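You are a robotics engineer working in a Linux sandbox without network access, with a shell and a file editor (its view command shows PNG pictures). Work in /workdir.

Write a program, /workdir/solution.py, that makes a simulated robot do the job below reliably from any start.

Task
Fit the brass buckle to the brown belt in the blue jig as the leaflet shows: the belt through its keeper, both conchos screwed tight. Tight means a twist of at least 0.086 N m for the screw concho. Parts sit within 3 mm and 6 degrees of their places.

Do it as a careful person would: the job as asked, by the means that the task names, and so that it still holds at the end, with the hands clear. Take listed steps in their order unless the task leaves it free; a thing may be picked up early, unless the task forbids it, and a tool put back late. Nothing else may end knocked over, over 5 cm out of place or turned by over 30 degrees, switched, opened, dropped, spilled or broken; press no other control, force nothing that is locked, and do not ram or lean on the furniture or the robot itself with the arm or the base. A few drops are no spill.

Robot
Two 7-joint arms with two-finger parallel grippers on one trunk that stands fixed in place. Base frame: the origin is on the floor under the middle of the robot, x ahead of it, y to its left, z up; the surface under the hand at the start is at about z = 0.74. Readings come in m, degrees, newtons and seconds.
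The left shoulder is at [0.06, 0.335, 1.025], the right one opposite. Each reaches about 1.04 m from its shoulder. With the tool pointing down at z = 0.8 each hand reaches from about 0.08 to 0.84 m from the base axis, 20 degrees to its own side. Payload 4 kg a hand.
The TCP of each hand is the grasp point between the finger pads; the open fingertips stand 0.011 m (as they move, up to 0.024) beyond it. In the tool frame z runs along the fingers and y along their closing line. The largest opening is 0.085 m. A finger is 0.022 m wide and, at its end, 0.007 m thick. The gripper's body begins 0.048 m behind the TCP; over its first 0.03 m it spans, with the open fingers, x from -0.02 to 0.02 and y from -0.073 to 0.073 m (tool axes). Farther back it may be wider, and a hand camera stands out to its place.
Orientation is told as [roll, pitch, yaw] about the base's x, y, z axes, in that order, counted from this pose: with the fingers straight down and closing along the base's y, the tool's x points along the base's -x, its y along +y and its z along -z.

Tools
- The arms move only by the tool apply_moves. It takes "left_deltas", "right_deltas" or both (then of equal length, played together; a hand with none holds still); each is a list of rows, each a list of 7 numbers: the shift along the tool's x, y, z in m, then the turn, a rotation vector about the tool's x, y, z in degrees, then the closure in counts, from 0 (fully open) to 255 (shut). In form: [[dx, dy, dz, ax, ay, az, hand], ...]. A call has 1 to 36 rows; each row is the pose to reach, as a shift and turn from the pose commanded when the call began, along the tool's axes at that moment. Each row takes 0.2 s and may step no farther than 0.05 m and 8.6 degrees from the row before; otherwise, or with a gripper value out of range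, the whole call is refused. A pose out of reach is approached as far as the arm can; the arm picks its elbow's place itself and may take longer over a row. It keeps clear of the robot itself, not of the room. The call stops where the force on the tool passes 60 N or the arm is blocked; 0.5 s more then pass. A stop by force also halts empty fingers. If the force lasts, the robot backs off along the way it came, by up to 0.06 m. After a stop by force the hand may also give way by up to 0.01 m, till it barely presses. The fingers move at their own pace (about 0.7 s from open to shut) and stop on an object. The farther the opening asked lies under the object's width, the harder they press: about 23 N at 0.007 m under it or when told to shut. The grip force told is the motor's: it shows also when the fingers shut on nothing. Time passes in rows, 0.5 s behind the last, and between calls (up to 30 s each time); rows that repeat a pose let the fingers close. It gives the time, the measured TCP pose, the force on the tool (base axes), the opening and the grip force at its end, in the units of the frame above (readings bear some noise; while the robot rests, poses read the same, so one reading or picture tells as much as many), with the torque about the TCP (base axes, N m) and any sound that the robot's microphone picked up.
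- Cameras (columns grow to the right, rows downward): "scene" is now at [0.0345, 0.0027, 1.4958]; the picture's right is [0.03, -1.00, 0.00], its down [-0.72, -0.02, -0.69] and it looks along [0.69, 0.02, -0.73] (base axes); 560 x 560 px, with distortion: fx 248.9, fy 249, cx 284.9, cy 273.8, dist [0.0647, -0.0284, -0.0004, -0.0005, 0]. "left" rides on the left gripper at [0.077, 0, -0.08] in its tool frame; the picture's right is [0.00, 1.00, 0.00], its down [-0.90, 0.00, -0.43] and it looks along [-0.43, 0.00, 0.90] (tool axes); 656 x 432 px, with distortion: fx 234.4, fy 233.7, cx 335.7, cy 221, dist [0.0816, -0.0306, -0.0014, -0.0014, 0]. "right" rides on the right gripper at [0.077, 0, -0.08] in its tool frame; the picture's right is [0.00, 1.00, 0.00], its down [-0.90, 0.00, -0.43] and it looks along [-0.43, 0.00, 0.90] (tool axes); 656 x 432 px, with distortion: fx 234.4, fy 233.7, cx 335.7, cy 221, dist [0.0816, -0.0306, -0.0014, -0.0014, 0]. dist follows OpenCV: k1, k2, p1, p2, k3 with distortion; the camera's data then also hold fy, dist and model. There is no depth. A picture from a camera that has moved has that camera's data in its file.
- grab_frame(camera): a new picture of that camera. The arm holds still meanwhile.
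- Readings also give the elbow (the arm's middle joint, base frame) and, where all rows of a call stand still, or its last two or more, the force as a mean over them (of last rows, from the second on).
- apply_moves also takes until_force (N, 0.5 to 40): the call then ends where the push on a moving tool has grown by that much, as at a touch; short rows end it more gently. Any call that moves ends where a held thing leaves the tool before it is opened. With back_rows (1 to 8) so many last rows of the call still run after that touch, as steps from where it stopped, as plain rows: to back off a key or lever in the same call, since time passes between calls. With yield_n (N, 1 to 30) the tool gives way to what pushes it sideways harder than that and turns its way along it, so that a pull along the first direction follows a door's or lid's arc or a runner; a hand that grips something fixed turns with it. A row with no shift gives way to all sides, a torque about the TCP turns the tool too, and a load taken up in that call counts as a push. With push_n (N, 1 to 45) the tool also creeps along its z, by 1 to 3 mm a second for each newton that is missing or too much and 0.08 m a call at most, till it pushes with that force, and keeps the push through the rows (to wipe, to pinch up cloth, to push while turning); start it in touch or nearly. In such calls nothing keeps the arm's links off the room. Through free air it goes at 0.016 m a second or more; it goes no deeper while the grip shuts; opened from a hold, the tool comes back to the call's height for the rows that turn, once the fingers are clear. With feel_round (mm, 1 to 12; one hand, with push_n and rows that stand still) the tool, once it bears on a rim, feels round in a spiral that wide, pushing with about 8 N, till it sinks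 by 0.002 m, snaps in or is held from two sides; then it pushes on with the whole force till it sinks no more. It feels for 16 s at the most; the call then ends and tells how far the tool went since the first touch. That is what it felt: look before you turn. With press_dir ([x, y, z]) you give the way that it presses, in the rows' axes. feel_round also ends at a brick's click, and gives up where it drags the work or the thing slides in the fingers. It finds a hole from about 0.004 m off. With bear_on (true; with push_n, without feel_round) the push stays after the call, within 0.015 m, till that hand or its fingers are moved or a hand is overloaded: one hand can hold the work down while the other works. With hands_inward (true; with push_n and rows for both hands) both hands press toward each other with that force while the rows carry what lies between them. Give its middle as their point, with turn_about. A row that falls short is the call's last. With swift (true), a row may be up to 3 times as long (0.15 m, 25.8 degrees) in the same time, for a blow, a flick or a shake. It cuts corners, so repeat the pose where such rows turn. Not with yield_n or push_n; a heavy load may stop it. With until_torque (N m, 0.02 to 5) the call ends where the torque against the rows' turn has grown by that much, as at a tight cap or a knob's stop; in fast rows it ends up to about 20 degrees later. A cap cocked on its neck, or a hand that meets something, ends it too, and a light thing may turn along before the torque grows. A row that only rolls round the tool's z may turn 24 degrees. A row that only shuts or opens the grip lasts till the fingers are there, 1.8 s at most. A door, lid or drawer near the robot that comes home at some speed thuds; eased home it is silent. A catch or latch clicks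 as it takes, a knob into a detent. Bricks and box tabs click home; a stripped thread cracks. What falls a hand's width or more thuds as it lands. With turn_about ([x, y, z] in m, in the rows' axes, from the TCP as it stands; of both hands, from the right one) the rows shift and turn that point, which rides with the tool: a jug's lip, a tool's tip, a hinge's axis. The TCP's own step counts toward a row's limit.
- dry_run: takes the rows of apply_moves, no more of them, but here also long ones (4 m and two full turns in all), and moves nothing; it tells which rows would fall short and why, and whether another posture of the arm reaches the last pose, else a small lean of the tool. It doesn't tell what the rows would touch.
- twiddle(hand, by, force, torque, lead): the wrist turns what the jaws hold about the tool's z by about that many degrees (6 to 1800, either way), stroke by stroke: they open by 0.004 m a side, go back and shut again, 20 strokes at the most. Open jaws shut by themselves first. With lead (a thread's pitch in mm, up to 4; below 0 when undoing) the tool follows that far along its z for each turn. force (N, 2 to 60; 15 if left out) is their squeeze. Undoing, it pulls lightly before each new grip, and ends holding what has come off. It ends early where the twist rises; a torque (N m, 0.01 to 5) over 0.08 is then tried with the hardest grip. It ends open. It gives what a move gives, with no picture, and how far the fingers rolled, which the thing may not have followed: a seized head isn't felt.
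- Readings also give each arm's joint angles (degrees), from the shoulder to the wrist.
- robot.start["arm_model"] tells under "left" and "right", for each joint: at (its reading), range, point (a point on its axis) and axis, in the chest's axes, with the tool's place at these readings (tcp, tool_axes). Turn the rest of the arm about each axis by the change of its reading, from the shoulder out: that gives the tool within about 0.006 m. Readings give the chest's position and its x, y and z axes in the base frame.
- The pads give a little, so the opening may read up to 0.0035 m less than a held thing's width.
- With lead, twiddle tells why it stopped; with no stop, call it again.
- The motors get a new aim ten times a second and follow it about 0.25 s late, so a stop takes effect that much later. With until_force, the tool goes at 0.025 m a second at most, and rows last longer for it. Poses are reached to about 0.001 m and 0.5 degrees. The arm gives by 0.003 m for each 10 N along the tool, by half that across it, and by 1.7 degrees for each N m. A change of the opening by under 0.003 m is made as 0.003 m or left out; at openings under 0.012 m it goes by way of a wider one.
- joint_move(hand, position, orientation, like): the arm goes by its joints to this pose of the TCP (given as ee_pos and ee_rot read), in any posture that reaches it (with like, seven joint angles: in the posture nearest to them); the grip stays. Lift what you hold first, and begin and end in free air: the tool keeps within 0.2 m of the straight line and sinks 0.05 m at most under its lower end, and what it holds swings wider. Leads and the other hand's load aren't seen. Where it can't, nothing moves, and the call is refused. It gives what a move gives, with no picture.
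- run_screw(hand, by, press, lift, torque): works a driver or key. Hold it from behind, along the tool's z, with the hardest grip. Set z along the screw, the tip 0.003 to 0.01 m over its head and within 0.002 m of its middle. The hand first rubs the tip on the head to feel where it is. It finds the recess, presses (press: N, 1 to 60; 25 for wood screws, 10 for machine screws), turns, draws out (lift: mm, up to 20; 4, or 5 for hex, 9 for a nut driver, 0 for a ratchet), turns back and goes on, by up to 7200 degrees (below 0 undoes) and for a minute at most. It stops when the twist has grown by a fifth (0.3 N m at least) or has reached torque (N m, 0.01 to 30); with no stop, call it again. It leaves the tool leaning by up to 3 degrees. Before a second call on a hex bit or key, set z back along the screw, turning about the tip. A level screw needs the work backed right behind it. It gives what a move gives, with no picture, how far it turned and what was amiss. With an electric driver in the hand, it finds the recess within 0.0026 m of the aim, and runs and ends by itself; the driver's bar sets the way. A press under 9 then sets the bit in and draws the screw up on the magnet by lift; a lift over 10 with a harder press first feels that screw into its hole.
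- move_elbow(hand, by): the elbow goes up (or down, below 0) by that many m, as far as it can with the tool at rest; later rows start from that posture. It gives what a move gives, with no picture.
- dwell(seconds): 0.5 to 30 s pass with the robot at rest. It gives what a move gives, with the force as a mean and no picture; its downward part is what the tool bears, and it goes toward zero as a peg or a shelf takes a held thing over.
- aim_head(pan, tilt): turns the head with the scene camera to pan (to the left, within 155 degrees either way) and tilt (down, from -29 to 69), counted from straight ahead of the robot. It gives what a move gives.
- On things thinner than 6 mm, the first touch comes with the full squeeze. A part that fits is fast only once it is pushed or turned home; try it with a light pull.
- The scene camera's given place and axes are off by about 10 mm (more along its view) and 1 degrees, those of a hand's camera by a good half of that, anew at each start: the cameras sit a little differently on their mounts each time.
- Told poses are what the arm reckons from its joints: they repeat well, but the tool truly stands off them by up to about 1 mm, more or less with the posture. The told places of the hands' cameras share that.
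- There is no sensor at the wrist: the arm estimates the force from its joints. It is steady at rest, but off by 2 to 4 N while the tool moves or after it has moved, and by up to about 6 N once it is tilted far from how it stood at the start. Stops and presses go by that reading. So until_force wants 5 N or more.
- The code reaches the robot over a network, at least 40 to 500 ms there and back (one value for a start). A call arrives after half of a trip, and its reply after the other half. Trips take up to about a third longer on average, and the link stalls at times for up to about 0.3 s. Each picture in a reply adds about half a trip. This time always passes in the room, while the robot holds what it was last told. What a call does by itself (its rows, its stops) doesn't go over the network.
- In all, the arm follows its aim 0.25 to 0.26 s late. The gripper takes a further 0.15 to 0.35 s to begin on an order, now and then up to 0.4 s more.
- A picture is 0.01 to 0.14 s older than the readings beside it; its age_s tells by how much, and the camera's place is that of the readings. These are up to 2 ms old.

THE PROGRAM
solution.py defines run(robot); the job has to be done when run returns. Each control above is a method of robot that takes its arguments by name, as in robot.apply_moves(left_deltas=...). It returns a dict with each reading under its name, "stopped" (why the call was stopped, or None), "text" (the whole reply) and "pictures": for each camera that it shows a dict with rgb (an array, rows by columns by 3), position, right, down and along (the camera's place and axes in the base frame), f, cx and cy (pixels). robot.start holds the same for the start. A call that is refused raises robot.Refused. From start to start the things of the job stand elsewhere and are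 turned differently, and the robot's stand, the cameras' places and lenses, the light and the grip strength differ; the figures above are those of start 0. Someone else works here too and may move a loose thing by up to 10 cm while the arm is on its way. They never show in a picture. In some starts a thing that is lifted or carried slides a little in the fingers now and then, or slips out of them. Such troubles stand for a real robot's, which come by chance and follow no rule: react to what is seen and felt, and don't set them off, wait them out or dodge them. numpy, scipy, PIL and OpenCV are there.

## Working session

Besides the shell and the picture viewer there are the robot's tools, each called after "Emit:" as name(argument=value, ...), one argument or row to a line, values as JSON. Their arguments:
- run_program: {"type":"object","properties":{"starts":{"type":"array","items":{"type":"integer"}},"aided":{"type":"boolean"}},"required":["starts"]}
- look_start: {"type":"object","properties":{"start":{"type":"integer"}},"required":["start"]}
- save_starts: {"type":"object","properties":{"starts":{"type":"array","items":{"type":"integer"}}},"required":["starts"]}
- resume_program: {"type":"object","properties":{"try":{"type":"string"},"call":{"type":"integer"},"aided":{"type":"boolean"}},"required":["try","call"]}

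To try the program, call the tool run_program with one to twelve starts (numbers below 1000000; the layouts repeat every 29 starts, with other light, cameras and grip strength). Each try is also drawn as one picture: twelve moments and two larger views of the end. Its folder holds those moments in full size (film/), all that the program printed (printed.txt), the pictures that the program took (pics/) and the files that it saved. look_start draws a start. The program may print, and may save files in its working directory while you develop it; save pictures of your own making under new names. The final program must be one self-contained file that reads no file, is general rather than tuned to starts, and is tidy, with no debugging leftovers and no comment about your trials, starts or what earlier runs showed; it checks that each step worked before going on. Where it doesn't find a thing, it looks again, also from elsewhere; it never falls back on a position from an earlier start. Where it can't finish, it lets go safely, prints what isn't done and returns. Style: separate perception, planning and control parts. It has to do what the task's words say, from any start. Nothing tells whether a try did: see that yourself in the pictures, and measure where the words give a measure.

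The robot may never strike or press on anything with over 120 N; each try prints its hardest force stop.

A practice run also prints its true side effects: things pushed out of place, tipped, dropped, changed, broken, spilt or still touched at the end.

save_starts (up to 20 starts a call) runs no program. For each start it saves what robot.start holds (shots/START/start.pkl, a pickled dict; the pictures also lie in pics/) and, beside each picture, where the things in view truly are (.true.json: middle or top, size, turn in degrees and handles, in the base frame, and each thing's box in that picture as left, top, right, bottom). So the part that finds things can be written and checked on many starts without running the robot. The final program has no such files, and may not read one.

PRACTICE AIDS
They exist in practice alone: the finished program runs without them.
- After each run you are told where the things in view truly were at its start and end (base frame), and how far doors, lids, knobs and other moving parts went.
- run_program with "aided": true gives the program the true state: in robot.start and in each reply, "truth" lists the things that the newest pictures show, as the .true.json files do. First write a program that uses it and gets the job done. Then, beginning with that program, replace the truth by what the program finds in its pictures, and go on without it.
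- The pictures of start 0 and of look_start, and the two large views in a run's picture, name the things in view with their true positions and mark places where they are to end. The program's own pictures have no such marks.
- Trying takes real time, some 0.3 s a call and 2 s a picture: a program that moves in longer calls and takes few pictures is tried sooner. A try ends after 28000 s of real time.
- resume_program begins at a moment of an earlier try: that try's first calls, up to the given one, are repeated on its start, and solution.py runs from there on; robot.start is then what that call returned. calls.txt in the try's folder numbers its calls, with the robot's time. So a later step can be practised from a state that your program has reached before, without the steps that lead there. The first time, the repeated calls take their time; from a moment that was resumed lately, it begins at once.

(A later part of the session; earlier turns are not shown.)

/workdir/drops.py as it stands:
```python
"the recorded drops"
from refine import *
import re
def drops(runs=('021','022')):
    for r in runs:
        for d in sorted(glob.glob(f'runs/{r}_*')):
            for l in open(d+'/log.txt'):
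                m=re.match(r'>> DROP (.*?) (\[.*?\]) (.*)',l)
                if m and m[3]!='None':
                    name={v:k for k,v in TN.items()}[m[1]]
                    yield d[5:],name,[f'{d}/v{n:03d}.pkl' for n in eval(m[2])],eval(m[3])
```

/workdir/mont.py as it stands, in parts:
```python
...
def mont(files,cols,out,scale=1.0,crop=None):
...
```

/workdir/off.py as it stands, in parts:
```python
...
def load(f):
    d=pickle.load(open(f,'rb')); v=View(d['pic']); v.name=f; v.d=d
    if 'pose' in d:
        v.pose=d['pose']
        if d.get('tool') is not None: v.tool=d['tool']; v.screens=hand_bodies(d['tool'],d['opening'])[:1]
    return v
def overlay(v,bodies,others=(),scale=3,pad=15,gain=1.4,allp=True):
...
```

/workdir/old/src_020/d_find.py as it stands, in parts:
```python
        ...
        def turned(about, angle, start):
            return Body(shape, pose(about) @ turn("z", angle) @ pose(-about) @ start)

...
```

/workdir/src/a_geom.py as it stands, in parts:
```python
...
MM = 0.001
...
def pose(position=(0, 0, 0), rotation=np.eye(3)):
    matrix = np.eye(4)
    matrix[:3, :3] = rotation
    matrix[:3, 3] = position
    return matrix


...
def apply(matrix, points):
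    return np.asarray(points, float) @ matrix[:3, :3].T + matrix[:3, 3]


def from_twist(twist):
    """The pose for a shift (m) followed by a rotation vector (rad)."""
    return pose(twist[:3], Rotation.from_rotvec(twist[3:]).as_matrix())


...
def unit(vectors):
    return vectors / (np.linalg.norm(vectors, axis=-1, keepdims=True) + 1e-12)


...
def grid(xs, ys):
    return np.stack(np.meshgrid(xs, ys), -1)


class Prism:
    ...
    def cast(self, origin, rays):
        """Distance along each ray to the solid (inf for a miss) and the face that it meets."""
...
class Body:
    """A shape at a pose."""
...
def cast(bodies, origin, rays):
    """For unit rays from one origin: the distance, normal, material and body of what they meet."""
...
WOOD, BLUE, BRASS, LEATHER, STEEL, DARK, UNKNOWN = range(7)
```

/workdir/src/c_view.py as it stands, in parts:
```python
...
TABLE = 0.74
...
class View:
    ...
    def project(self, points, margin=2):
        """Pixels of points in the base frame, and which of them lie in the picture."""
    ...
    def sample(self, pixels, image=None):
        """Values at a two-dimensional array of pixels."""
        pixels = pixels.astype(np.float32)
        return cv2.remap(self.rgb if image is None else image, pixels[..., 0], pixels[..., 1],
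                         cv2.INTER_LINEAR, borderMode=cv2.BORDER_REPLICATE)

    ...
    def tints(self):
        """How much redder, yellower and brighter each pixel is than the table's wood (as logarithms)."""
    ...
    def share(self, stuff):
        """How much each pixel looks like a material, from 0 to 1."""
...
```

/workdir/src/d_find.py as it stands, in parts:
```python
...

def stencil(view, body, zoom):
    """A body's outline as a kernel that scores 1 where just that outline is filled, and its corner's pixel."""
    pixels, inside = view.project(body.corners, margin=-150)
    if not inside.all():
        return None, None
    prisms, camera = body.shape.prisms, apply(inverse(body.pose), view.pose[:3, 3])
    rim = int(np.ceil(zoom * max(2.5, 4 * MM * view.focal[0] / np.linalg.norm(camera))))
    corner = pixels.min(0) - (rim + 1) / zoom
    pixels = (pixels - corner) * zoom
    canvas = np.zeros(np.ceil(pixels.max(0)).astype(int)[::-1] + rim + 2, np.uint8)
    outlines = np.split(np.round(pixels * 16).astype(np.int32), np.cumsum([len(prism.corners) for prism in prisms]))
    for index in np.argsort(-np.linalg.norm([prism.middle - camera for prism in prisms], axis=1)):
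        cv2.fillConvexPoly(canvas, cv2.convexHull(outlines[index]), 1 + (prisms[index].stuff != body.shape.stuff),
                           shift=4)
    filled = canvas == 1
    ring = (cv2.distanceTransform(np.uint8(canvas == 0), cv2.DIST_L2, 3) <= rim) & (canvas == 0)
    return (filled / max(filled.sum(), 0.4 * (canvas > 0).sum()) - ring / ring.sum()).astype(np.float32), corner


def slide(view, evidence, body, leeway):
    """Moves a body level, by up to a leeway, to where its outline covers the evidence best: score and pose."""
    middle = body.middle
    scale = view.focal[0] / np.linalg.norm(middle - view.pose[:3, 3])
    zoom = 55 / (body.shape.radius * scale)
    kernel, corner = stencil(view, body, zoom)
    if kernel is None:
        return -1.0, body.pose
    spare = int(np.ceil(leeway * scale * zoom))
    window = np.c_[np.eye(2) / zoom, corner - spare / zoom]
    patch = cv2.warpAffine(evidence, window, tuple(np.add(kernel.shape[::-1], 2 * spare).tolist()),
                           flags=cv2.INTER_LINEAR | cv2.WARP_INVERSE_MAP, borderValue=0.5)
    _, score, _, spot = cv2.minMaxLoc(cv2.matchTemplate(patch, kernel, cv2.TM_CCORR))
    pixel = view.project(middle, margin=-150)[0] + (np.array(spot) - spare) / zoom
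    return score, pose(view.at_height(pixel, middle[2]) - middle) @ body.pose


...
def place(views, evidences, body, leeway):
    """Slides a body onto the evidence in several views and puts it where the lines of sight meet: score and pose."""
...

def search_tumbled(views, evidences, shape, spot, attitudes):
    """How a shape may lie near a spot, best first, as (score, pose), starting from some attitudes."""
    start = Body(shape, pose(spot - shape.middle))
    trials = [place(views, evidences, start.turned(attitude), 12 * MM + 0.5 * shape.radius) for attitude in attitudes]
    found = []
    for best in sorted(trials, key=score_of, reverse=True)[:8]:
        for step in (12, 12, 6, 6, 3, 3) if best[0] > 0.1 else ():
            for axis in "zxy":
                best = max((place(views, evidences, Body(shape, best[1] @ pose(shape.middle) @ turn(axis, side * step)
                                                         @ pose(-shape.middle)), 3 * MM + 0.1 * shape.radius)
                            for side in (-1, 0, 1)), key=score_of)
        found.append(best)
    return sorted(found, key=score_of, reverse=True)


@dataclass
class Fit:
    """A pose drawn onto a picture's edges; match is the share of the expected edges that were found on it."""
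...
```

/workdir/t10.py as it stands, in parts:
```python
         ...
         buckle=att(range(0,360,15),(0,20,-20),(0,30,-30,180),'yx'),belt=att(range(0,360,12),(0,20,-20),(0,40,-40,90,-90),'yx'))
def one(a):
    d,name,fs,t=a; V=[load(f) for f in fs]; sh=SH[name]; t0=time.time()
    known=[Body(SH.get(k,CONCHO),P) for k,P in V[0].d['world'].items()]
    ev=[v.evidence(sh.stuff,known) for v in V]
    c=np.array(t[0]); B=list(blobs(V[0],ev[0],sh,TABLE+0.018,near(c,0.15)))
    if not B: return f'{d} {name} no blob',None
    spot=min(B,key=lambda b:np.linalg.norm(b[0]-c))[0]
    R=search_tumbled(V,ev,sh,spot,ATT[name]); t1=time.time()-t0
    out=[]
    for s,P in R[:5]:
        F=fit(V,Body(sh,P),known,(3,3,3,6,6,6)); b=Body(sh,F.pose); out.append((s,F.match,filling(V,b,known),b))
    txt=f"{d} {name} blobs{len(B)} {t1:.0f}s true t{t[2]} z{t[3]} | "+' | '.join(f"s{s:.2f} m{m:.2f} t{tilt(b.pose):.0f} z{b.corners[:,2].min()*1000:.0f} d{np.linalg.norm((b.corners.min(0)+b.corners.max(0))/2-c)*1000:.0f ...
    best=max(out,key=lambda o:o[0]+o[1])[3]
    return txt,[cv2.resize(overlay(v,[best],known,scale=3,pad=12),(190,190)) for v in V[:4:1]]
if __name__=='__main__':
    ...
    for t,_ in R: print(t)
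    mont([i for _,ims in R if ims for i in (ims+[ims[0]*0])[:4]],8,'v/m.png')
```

View /workdir/v/m.png

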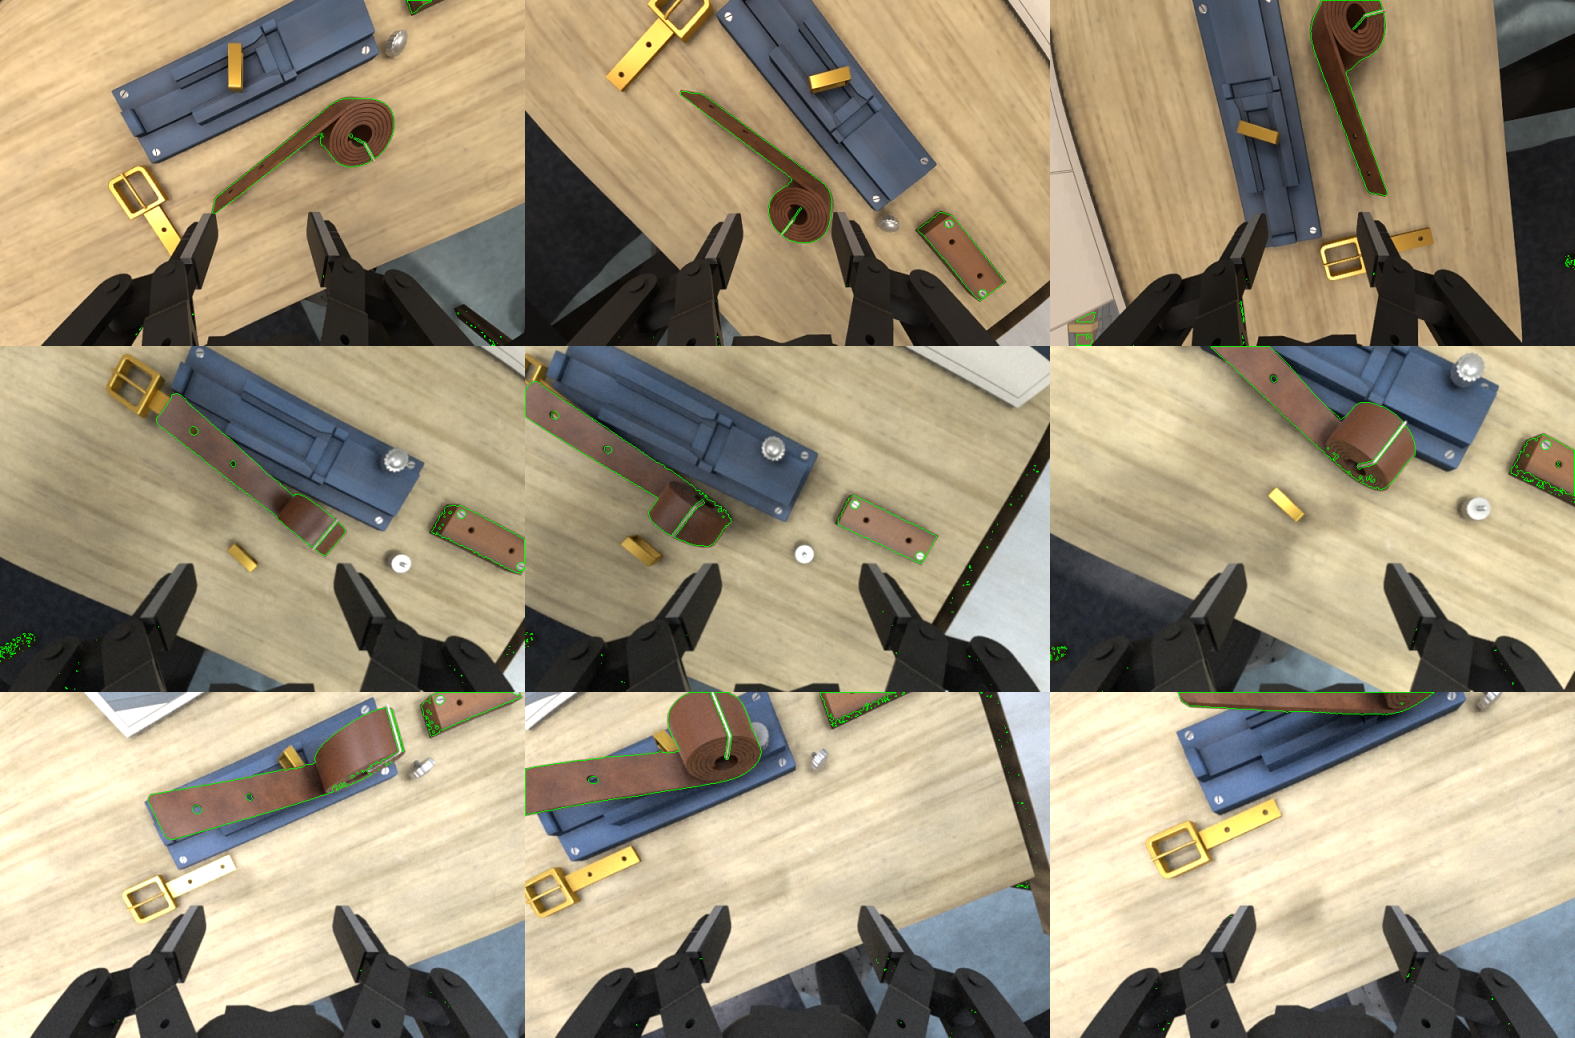

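```bash
cd /workdir && python3 - <<'E'
f='src/d_find.py'
s=open(f).read()
a=s.index('def search_tumbled('); b=s.index('@dataclass\nclass Fit')
s=s[:a]+'''class Likeness:
    """Scores a pose of a shape near a spot by how well it explains the colours in several views."""

    def __init__(self, views, evidences, shape, spot, known):
        self.shape, self.windows = shape, []
        for view, evidence in zip(views, evidences):
            distance = np.linalg.norm(spot - view.pose[:3, 3])
            zoom = 36 * distance / view.focal[0] / shape.radius
            corner = view.project(spot, margin=-150)[0] - 100 / zoom
            pixels = corner + grid(np.arange(200), np.arange(200)) / zoom
            depth, _, behind, _ = (array.reshape(200, 200, -1)[..., 0]
                                   for array in view.cast(known, pixels.reshape(-1, 2)))
            in_sight = (pixels >= 0).all(2) & (pixels < view.rgb.shape[1::-1]).all(2)
            in_sight &= depth > distance - shape.radius - 10 * MM
            own, wood = view.sample(pixels, evidence), view.sample(pixels, view.share(WOOD))
            own = np.where(behind == WOOD, own, np.minimum(own, 1 - view.sample(pixels, view.share(BLUE))))
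            gains = [np.zeros_like(own), 2 * own - 1,
                     np.where(behind == WOOD, 0.7 * own - 0.1, 2 * np.maximum(own, wood) - 1)]
            self.windows.append((view, corner, zoom, np.array(gains) * in_sight))

    def __call__(self, where):
        total, corners = 0.0, apply(where, self.shape.corners)
        for view, corner, zoom, gains in self.windows:
            pixels, inside = view.project(corners, margin=-150)
            if inside.all():
                canvas = paint(Body(self.shape, where), view.pose[:3, 3], (pixels - corner) * zoom, gains.shape[1:])
                total += gains[1][canvas == 1].sum() + gains[2][canvas == 2].sum()
        return total / 1000 - max(TABLE - 2 * MM - corners[:, 2].min(), 0) / (10 * MM)


def search_tumbled(views, evidences, shape, spot, attitudes, known):
    """How a shape may lie near a spot, best first, as (score, pose), starting from some attitudes."""
    start, likeness = Body(shape, pose(spot - shape.middle)), Likeness(views, evidences, shape, spot, known)
    poses = [place(views, evidences, start.turned(attitude), 12 * MM + 0.5 * shape.radius)[1] for attitude in attitudes]
    trials, chance = [(likeness(where), where) for where in poses], np.random.default_rng(0)
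    for keep, steps, size in ((30, 30, 1.0), (14, 60, 0.6), (6, 100, 0.3), (4, 100, 0.12)):
        trials = sorted(trials, key=score_of, reverse=True)[:keep]
        for index, _ in product(range(len(trials)), range(steps)):
            twist = size * chance.normal(size=6) * (chance.random(6) < 0.5) * np.repeat([0.08 * shape.radius, 0.2], 3)
            where = trials[index][1] @ pose(shape.middle) @ from_twist(twist) @ pose(-shape.middle)
            trials[index] = max(trials[index], (likeness(where), where), key=score_of)
    return sorted(trials, key=score_of, reverse=True)


'''+s[b:]
a=s.index('def stencil('); b=s.index('def slide(')
s=s[:a]+'''def paint(body, camera, pixels, size):
    """A picture of a body from its corners' pixels: 1 for its own colour, 2 where it mirrors the table."""
    canvas, shape, origin = np.zeros(size, np.uint8), body.shape, apply(inverse(body.pose), camera)
    ends = np.cumsum([len(prism.corners) for prism in shape.prisms])
    outlines = np.split(np.round(pixels * 16).astype(np.int32), ends[:-1])
    for index in np.argsort(-np.linalg.norm([prism.middle - origin for prism in shape.prisms], axis=1)):
        prism, outline = shape.prisms[index], outlines[index]
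        cv2.fillConvexPoly(canvas, cv2.convexHull(outline), 1 + (prism.stuff == WOOD), shift=4)
        if prism.stuff == WOOD:
            ray, count = unit(prism.middle - origin), len(outline) // 2
            normals = prism.normals[:count]
            mirrored = (ray - 2 * (normals @ ray)[:, None] * normals) @ body.pose[2, :3]
            for face in np.flatnonzero((normals @ ray < 0) & (mirrored > 0)):
                ahead = (face + 1) % count
                cv2.fillConvexPoly(canvas, outline[[face, ahead, ahead + count, face + count]], 1, shift=4)
    return canvas


def stencil(view, body, zoom):
    """A body's outline as a kernel that scores 1 where just that outline is filled, and its corner's pixel."""
    pixels, inside = view.project(body.corners, margin=-150)
    if not inside.all():
        return None, None
    camera = view.pose[:3, 3]
    rim = int(np.ceil(zoom * max(2.5, 4 * MM * view.focal[0] / np.linalg.norm(body.middle - camera))))
    corner = pixels.min(0) - (rim + 1) / zoom
    pixels = (pixels - corner) * zoom
    canvas = paint(body, camera, pixels, np.ceil(pixels.max(0)).astype(int)[::-1] + rim + 2)
    filled, empty = canvas == 1, canvas == 0
    ring = empty & (cv2.distanceTransform(np.uint8(empty), cv2.DIST_L2, 3) <= rim)
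    return (filled / max(filled.sum(), 1) - ring / ring.sum()).astype(np.float32), corner


'''+s[b:]
open(f,'w').write(s)
s=open('t10.py').read()
s=s.replace("ATT[name]);","ATT[name],known);").replace("R[:5]","R[:4]").replace("best=max(out,key=lambda o:o[0]+o[1])[3]","best=out[0][3]")
s=s.replace("b=Body(sh,F.pose);","b=Body(sh,P if name=='concho' else F.pose);")
open('t10.py','w').write(s)
E
export OMP_NUM_THREADS=1 OPENBLAS_NUM_THREADS=1; python3 t10.py belt 022 021 | cut -c1-170; python3 t10.py concho 022 021 | cut -c1-170
```

```text
022_start10 belt blobs1 7s true t90 z[0.74, 0.772] | s2.17 m0.69 t91 z739 d11 | s2.14 m0.67 t91 z740 d12 | s2.07 m0.69 t91 z739 d11 | s1.41 m0.26 t90 z737 d88
022_start11 belt blobs1 9s true t16 z[0.733, 0.85] | s5.86 m0.82 t16 z741 d18 | s5.85 m0.83 t16 z741 d18 | s5.84 m0.82 t16 z741 d18 | s5.67 m0.83 t16 z741 d18
022_start15 belt blobs1 8s true t94 z[0.738, 0.796] | s3.84 m0.83 t94 z740 d24 | s3.80 m0.83 t94 z740 d23 | s3.19 m0.47 t96 z738 d20 | s2.20 m0.22 t89 z740 d27
022_start16 belt blobs2 8s true t26 z[0.753, 0.9] | s5.42 m0.42 t29 z754 d29 | s5.13 m0.30 t29 z752 d31 | s4.86 m0.33 t25 z752 d37 | s4.68 m0.35 t28 z758 d28
021_start5 belt blobs2 7s true t7 z[0.737, 0.827] | s2.79 m0.54 t8 z739 d10 | s2.79 m0.53 t8 z739 d10 | s2.79 m0.53 t8 z739 d10 | s2.73 m0.53 t7 z739 d10
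021_start6 belt blobs1 6s true t90 z[0.74, 0.772] | s1.45 m0.58 t91 z740 d12 | s1.33 m0.59 t91 z740 d12 | s1.01 m0.43 t90 z739 d127 | s1.01 m0.32 t84 z736 d88
021_start7 belt blobs1 6s true t111 z[0.717, 0.799] | s2.48 m0.46 t67 z735 d18 | s2.32 m0.37 t67 z743 d24 | s2.20 m0.38 t34 z728 d26 | s2.14 m0.39 t34 z732 d28
021_start9 belt blobs1 7s true t90 z[0.74, 0.772] | s1.37 m0.70 t90 z737 d18 | s1.29 m0.70 t90 z738 d18 | s1.02 m0.29 t110 z736 d126 | s0.99 m0.18 t109 z733 d123
022_start10 concho blobs18 8s true t180 z[0.74, 0.758] | s21.30 m0.99 t175 z742 d2 | s21.30 m0.99 t175 z741 d2 | s21.29 m1.00 t176 z742 d2 | s21.29 m0.99 t176 z742 d1
022_start10 concho blobs14 9s true t150 z[0.758, 0.785] | s15.66 m0.50 t142 z762 d1 | s15.65 m0.50 t141 z762 d1 | s15.65 m0.50 t142 z762 d1 | s15.64 m0.50 t143 z762 d1
022_start11 concho blobs9 8s true t114 z[0.735, 0.769] | s-0.45 m0.28 t95 z742 d1 | s-0.46 m0.07 t95 z742 d2 | s-0.47 m0.03 t95 z743 d2 | s-0.47 m0.07 t95 z742 d2
022_start11 concho blobs11 9s true t0 z[0.764, 0.783] | s23.94 m0.66 t26 z768 d5 | s23.94 m0.66 t25 z768 d5 | s23.94 m0.64 t26 z768 d5 | s23.93 m0.62 t25 z768 d5
022_start12 concho blobs1 7s true t37 z[0.731, 0.765] | s13.34 m0.81 t142 z740 d2 | s13.34 m0.80 t141 z740 d2 | s13.33 m0.82 t141 z740 d2 | s13.29 m0.81 t144 z740 d2
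022_start12 concho blobs7 10s true t37 z[0.757, 0.788] | s18.50 m0.42 t145 z768 d6 | s18.26 m0.35 t34 z768 d6 | s18.25 m0.39 t31 z767 d4 | s18.25 m0.35 t34 z768 d5
022_start15 concho blobs4 8s true t0 z[0.74, 0.758] | s19.57 m0.93 t180 z744 d4 | s19.56 m0.93 t179 z744 d4 | s19.56 m0.94 t1 z740 d1 | s19.56 m0.93 t179 z744 d4
022_start15 concho blobs17 9s true t90 z[0.74, 0.762] | s5.12 m0.24 t81 z741 d1 | s5.11 m0.21 t82 z741 d1 | s5.10 m0.19 t83 z741 d1 | s5.07 m0.18 t82 z741 d2
022_start16 concho blobs5 8s true t90 z[0.738, 0.764] | s7.44 m0.25 t99 z742 d2 | s7.43 m0.18 t99 z742 d2 | s7.42 m0.06 t98 z742 d2 | s7.42 m0.24 t98 z742 d2
022_start16 concho blobs19 7s true t180 z[0.764, 0.783] | s21.81 m0.67 t27 z765 d2 | s21.80 m0.69 t28 z765 d2 | s21.78 m0.67 t28 z766 d2 | s21.78 m0.67 t28 z765 d2
021_start5 concho blobs7 6s true t37 z[0.733, 0.764] | s7.64 m0.89 t145 z739 d2 | s7.64 m0.86 t145 z739 d2 | s7.64 m0.86 t146 z739 d2 | s7.63 m0.86 t145 z739 d1
021_start5 concho blobs10 6s true t37 z[0.757, 0.788] | s10.39 m0.84 t171 z767 d4 | s10.38 m0.83 t169 z766 d3 | s10.37 m0.88 t175 z767 d4 | s10.37 m0.87 t176 z766 d4
021_start6 concho blobs12 6s true t37 z[0.756, 0.789] | s11.17 m0.77 t50 z763 d2 | s11.14 m0.77 t48 z763 d2 | s11.13 m0.76 t49 z762 d2 | s10.97 m0.75 t136 z762 d2
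021_start7 concho blobs3 5s true t37 z[0.733, 0.763] | s7.87 m0.80 t36 z738 d1 | s7.87 m0.79 t143 z739 d2 | s7.87 m0.80 t144 z738 d1 | s7.87 m0.80 t145 z739 d1
021_start9 concho blobs4 5s true t180 z[0.74, 0.758] | s11.73 m1.00 t172 z742 d2 | s11.73 m1.00 t172 z741 d1 | s11.73 m1.00 t171 z741 d2 | s11.72 m1.00 t174 z742 d2
021_start9 concho blobs21 5s true t37 z[0.757, 0.788] | s9.84 m0.47 t132 z766 d4 | s9.83 m0.46 t132 z766 d5 | s9.79 m0.90 t41 z766 d4 | s9.77 m0.53 t43 z767 d5
```

```bash
cd /workdir && cat > t11.py <<'E'
from drops import *
ims=[]
for d,name,fs,t in drops():
    if name=='concho' and (t[0][2]>0.76 or d=='022_start12'):
        for f in (fs[1],fs[-1]):
            v=load(f); p=tuple(map(float,v.project(np.array(t[0]))[0]))
            def c(im): return cv2.resize(cv2.getRectSubPix(np.float32(im),(48,48),p),None,fx=4,fy=4,interpolation=cv2.INTER_CUBIC)
            g=lambda x: np.repeat(np.clip(x*255,0,255).astype(np.uint8)[...,None],3,2)
            L=np.log(v.rgb[...,1]+8)
            ims+=[np.clip(c(v.rgb)*1.1,0,255).astype(np.uint8)[:,:,::-1],g(c(v.share(STEEL))),g(c(v.tints[...,1])*1.6+0.75),g(c(v.tints[...,2])*0.6+0.7)]
mont(ims,8,'v/m.png',0.95)
E
python3 t11.py
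```

```text
(no output)
```

View /workdir/v/m.png

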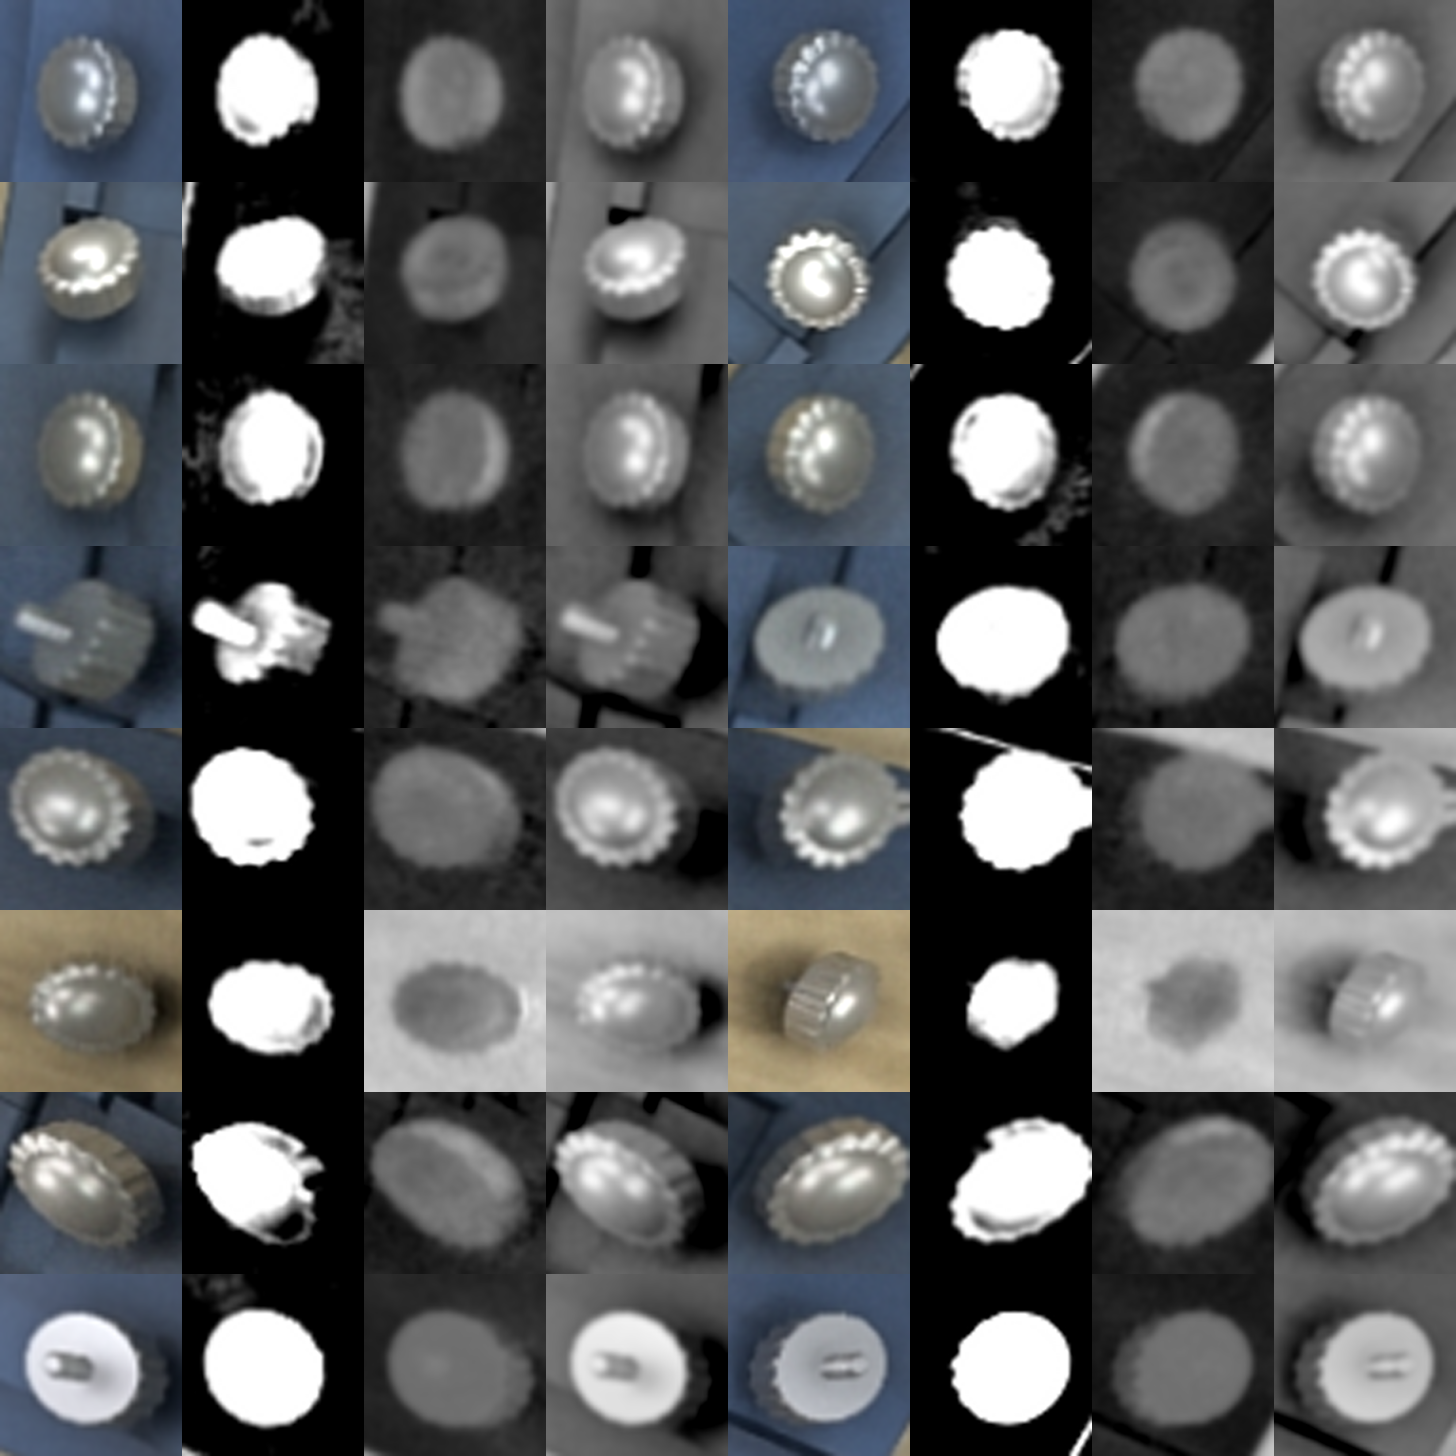

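```bash
cd /workdir && python3 - <<'E'
f='src/d_find.py'
s=open(f).read()
a=s.index("            own, wood = view.sample(pixels, evidence)"); b=s.index("    def __call__(self, where):")
s=s[:a]+'''            colours, sure = view.sample(pixels, view.tints)[..., :2], view.sample(pixels, evidence) > 0.9
            core = sure & (np.linalg.norm(grid(np.arange(200), np.arange(200)) - 100, axis=2) < 36)
            if core.sum() < 30:
                continue
            colour, own = np.median(colours[core], axis=0), np.full((200, 200), 0.5)
            for stuff in set(behind.ravel()) - {shape.stuff, UNKNOWN}:
                ground = (behind == stuff) & ~sure
                span = np.median(colours[ground], axis=0) - colour if ground.any() else np.zeros(2)
                if span @ span > 0.08 ** 2:
                    own[behind == stuff] = np.clip(1 - (colours[behind == stuff] - colour) @ span / (span @ span), 0, 1)
            own = np.clip(4 * own - 2, -1, 1)
            gains = [np.zeros_like(own), own, np.where(behind == WOOD, 0.35 * own + 0.25, own)]
            self.windows.append((view, corner, zoom, np.array(gains) * in_sight))

'''+s[b:]
s=s.replace("for array in view.cast(known, pixels.reshape(-1, 2)))","for array in view.cast([*view.screens, *known], pixels.reshape(-1, 2)))")
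open(f,'w').write(s)
s=open('t10.py').read()
s=s.replace("    return txt,[cv2.resize(overlay(v,[best],known,scale=3,pad=12),(190,190)) for v in V[:4:1]]","""    L=Likeness(V,ev,sh,spot,known); ims=[]
    for v,corner,zoom,g in L.windows:
        im=np.clip(v.sample(corner+grid(np.arange(200),np.arange(200))/zoom)*1.2,0,255).astype(np.uint8)[:,:,::-1].copy() if not GAIN else np.repeat(np.uint8(g[1]*100+127)[...,None],3,2)
        im=cv2.resize(im,None,fx=2,fy=2,interpolation=cv2.INTER_CUBIC)
        cv=paint(best,v.pose[:3,3],(v.project(best.corners,-150)[0]-corner)*zoom*2+0.5,(400,400))
        for m,col in ((cv>0,(0,255,0)),(cv==1,(0,0,255))): cv2.drawContours(im,cv2.findContours(np.uint8(m),cv2.RETR_LIST,cv2.CHAIN_APPROX_NONE)[0],-1,col,1)
        ims.append(im[105:295,105:295])
    return txt,ims""").replace("def one(a):","import os; GAIN=os.environ.get('GAIN')\ndef one(a):").replace("(ims+[ims[0]*0])[:4]","(ims+[ims[0]*0]*3)[:4]")
open('t10.py','w').write(s)
E
export OMP_NUM_THREADS=1 OPENBLAS_NUM_THREADS=1; GAIN=1 python3 t10.py concho 022 021 | cut -c1-170
```

```text
022_start10 concho blobs18 7s true t180 z[0.74, 0.758] | s20.75 m0.99 t176 z741 d1 | s20.75 m0.99 t175 z741 d1 | s20.74 m0.99 t175 z741 d1 | s20.74 m0.99 t176 z741 d1
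022_start10 concho blobs14 7s true t150 z[0.758, 0.785] | s25.23 m0.49 t151 z762 d1 | s25.23 m0.50 t151 z762 d1 | s25.23 m0.50 t152 z762 d1 | s25.22 m0.50 t151 z762 d1
022_start11 concho blobs9 7s true t114 z[0.735, 0.769] | s4.93 m0.12 t100 z742 d2 | s4.92 m0.15 t101 z742 d2 | s4.91 m0.11 t101 z742 d2 | s4.90 m0.47 t100 z742 d2
022_start11 concho blobs11 9s true t0 z[0.764, 0.783] | s27.20 m0.67 t21 z766 d2 | s27.18 m0.67 t21 z766 d2 | s27.18 m0.67 t158 z769 d5 | s27.17 m0.66 t21 z766 d2
022_start12 concho blobs1 6s true t37 z[0.731, 0.765] | s13.25 m0.82 t36 z739 d1 | s13.24 m0.82 t35 z739 d1 | s13.23 m0.81 t36 z739 d1 | s13.22 m0.82 t145 z740 d2
022_start12 concho blobs7 6s true t37 z[0.757, 0.788] | s29.94 m0.83 t37 z764 d2 | s29.92 m0.83 t145 z764 d2 | s29.69 m0.54 t163 z766 d3 | s29.68 m0.54 t177 z767 d4
022_start15 concho blobs4 6s true t0 z[0.74, 0.758] | s19.36 m0.94 t178 z744 d4 | s19.36 m0.94 t179 z744 d4 | s19.35 m0.93 t180 z744 d4 | s19.35 m0.93 t1 z740 d1
022_start15 concho blobs17 6s true t90 z[0.74, 0.762] | s10.17 m0.18 t81 z741 d2 | s10.17 m0.19 t82 z741 d2 | s10.16 m0.22 t81 z741 d2 | s10.14 m0.24 t82 z742 d3
022_start16 concho blobs5 5s true t90 z[0.738, 0.764] | s7.75 m0.22 t97 z741 d2 | s7.75 m0.25 t98 z741 d1 | s7.73 m0.20 t99 z741 d1 | s7.73 m0.29 t98 z741 d1
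022_start16 concho blobs19 6s true t180 z[0.764, 0.783] | s25.12 m0.68 t171 z766 d2 | s25.11 m0.68 t9 z762 d2 | s25.11 m0.68 t169 z766 d2 | s25.11 m0.68 t171 z766 d2
021_start5 concho blobs7 5s true t37 z[0.733, 0.764] | s7.57 m0.87 t37 z738 d1 | s7.57 m0.87 t144 z739 d1 | s7.57 m0.87 t144 z739 d1 | s7.57 m0.88 t144 z738 d1
021_start5 concho blobs10 5s true t37 z[0.757, 0.788] | s13.49 m0.76 t12 z762 d2 | s13.49 m0.80 t12 z763 d2 | s13.49 m0.63 t147 z765 d4 | s13.47 m0.88 t15 z763 d2
021_start6 concho blobs12 6s true t37 z[0.756, 0.789] | s13.44 m0.78 t146 z763 d1 | s13.44 m0.74 t146 z763 d1 | s13.43 m0.78 t147 z764 d2 | s13.43 m0.77 t35 z763 d1
021_start7 concho blobs3 5s true t37 z[0.733, 0.763] | s7.53 m0.80 t141 z738 d2 | s7.53 m0.80 t40 z738 d2 | s7.52 m0.79 t141 z738 d2 | s7.52 m0.80 t140 z739 d2
021_start9 concho blobs4 5s true t180 z[0.74, 0.758] | s11.64 m1.00 t174 z742 d2 | s11.63 m1.00 t173 z742 d2 | s11.63 m1.00 t175 z742 d2 | s11.63 m1.00 t175 z742 d2
021_start9 concho blobs21 6s true t37 z[0.757, 0.788] | s14.37 m0.74 t165 z768 d5 | s14.37 m0.57 t162 z767 d4 | s14.36 m0.90 t32 z764 d2 | s14.36 m0.89 t149 z766 d3
```

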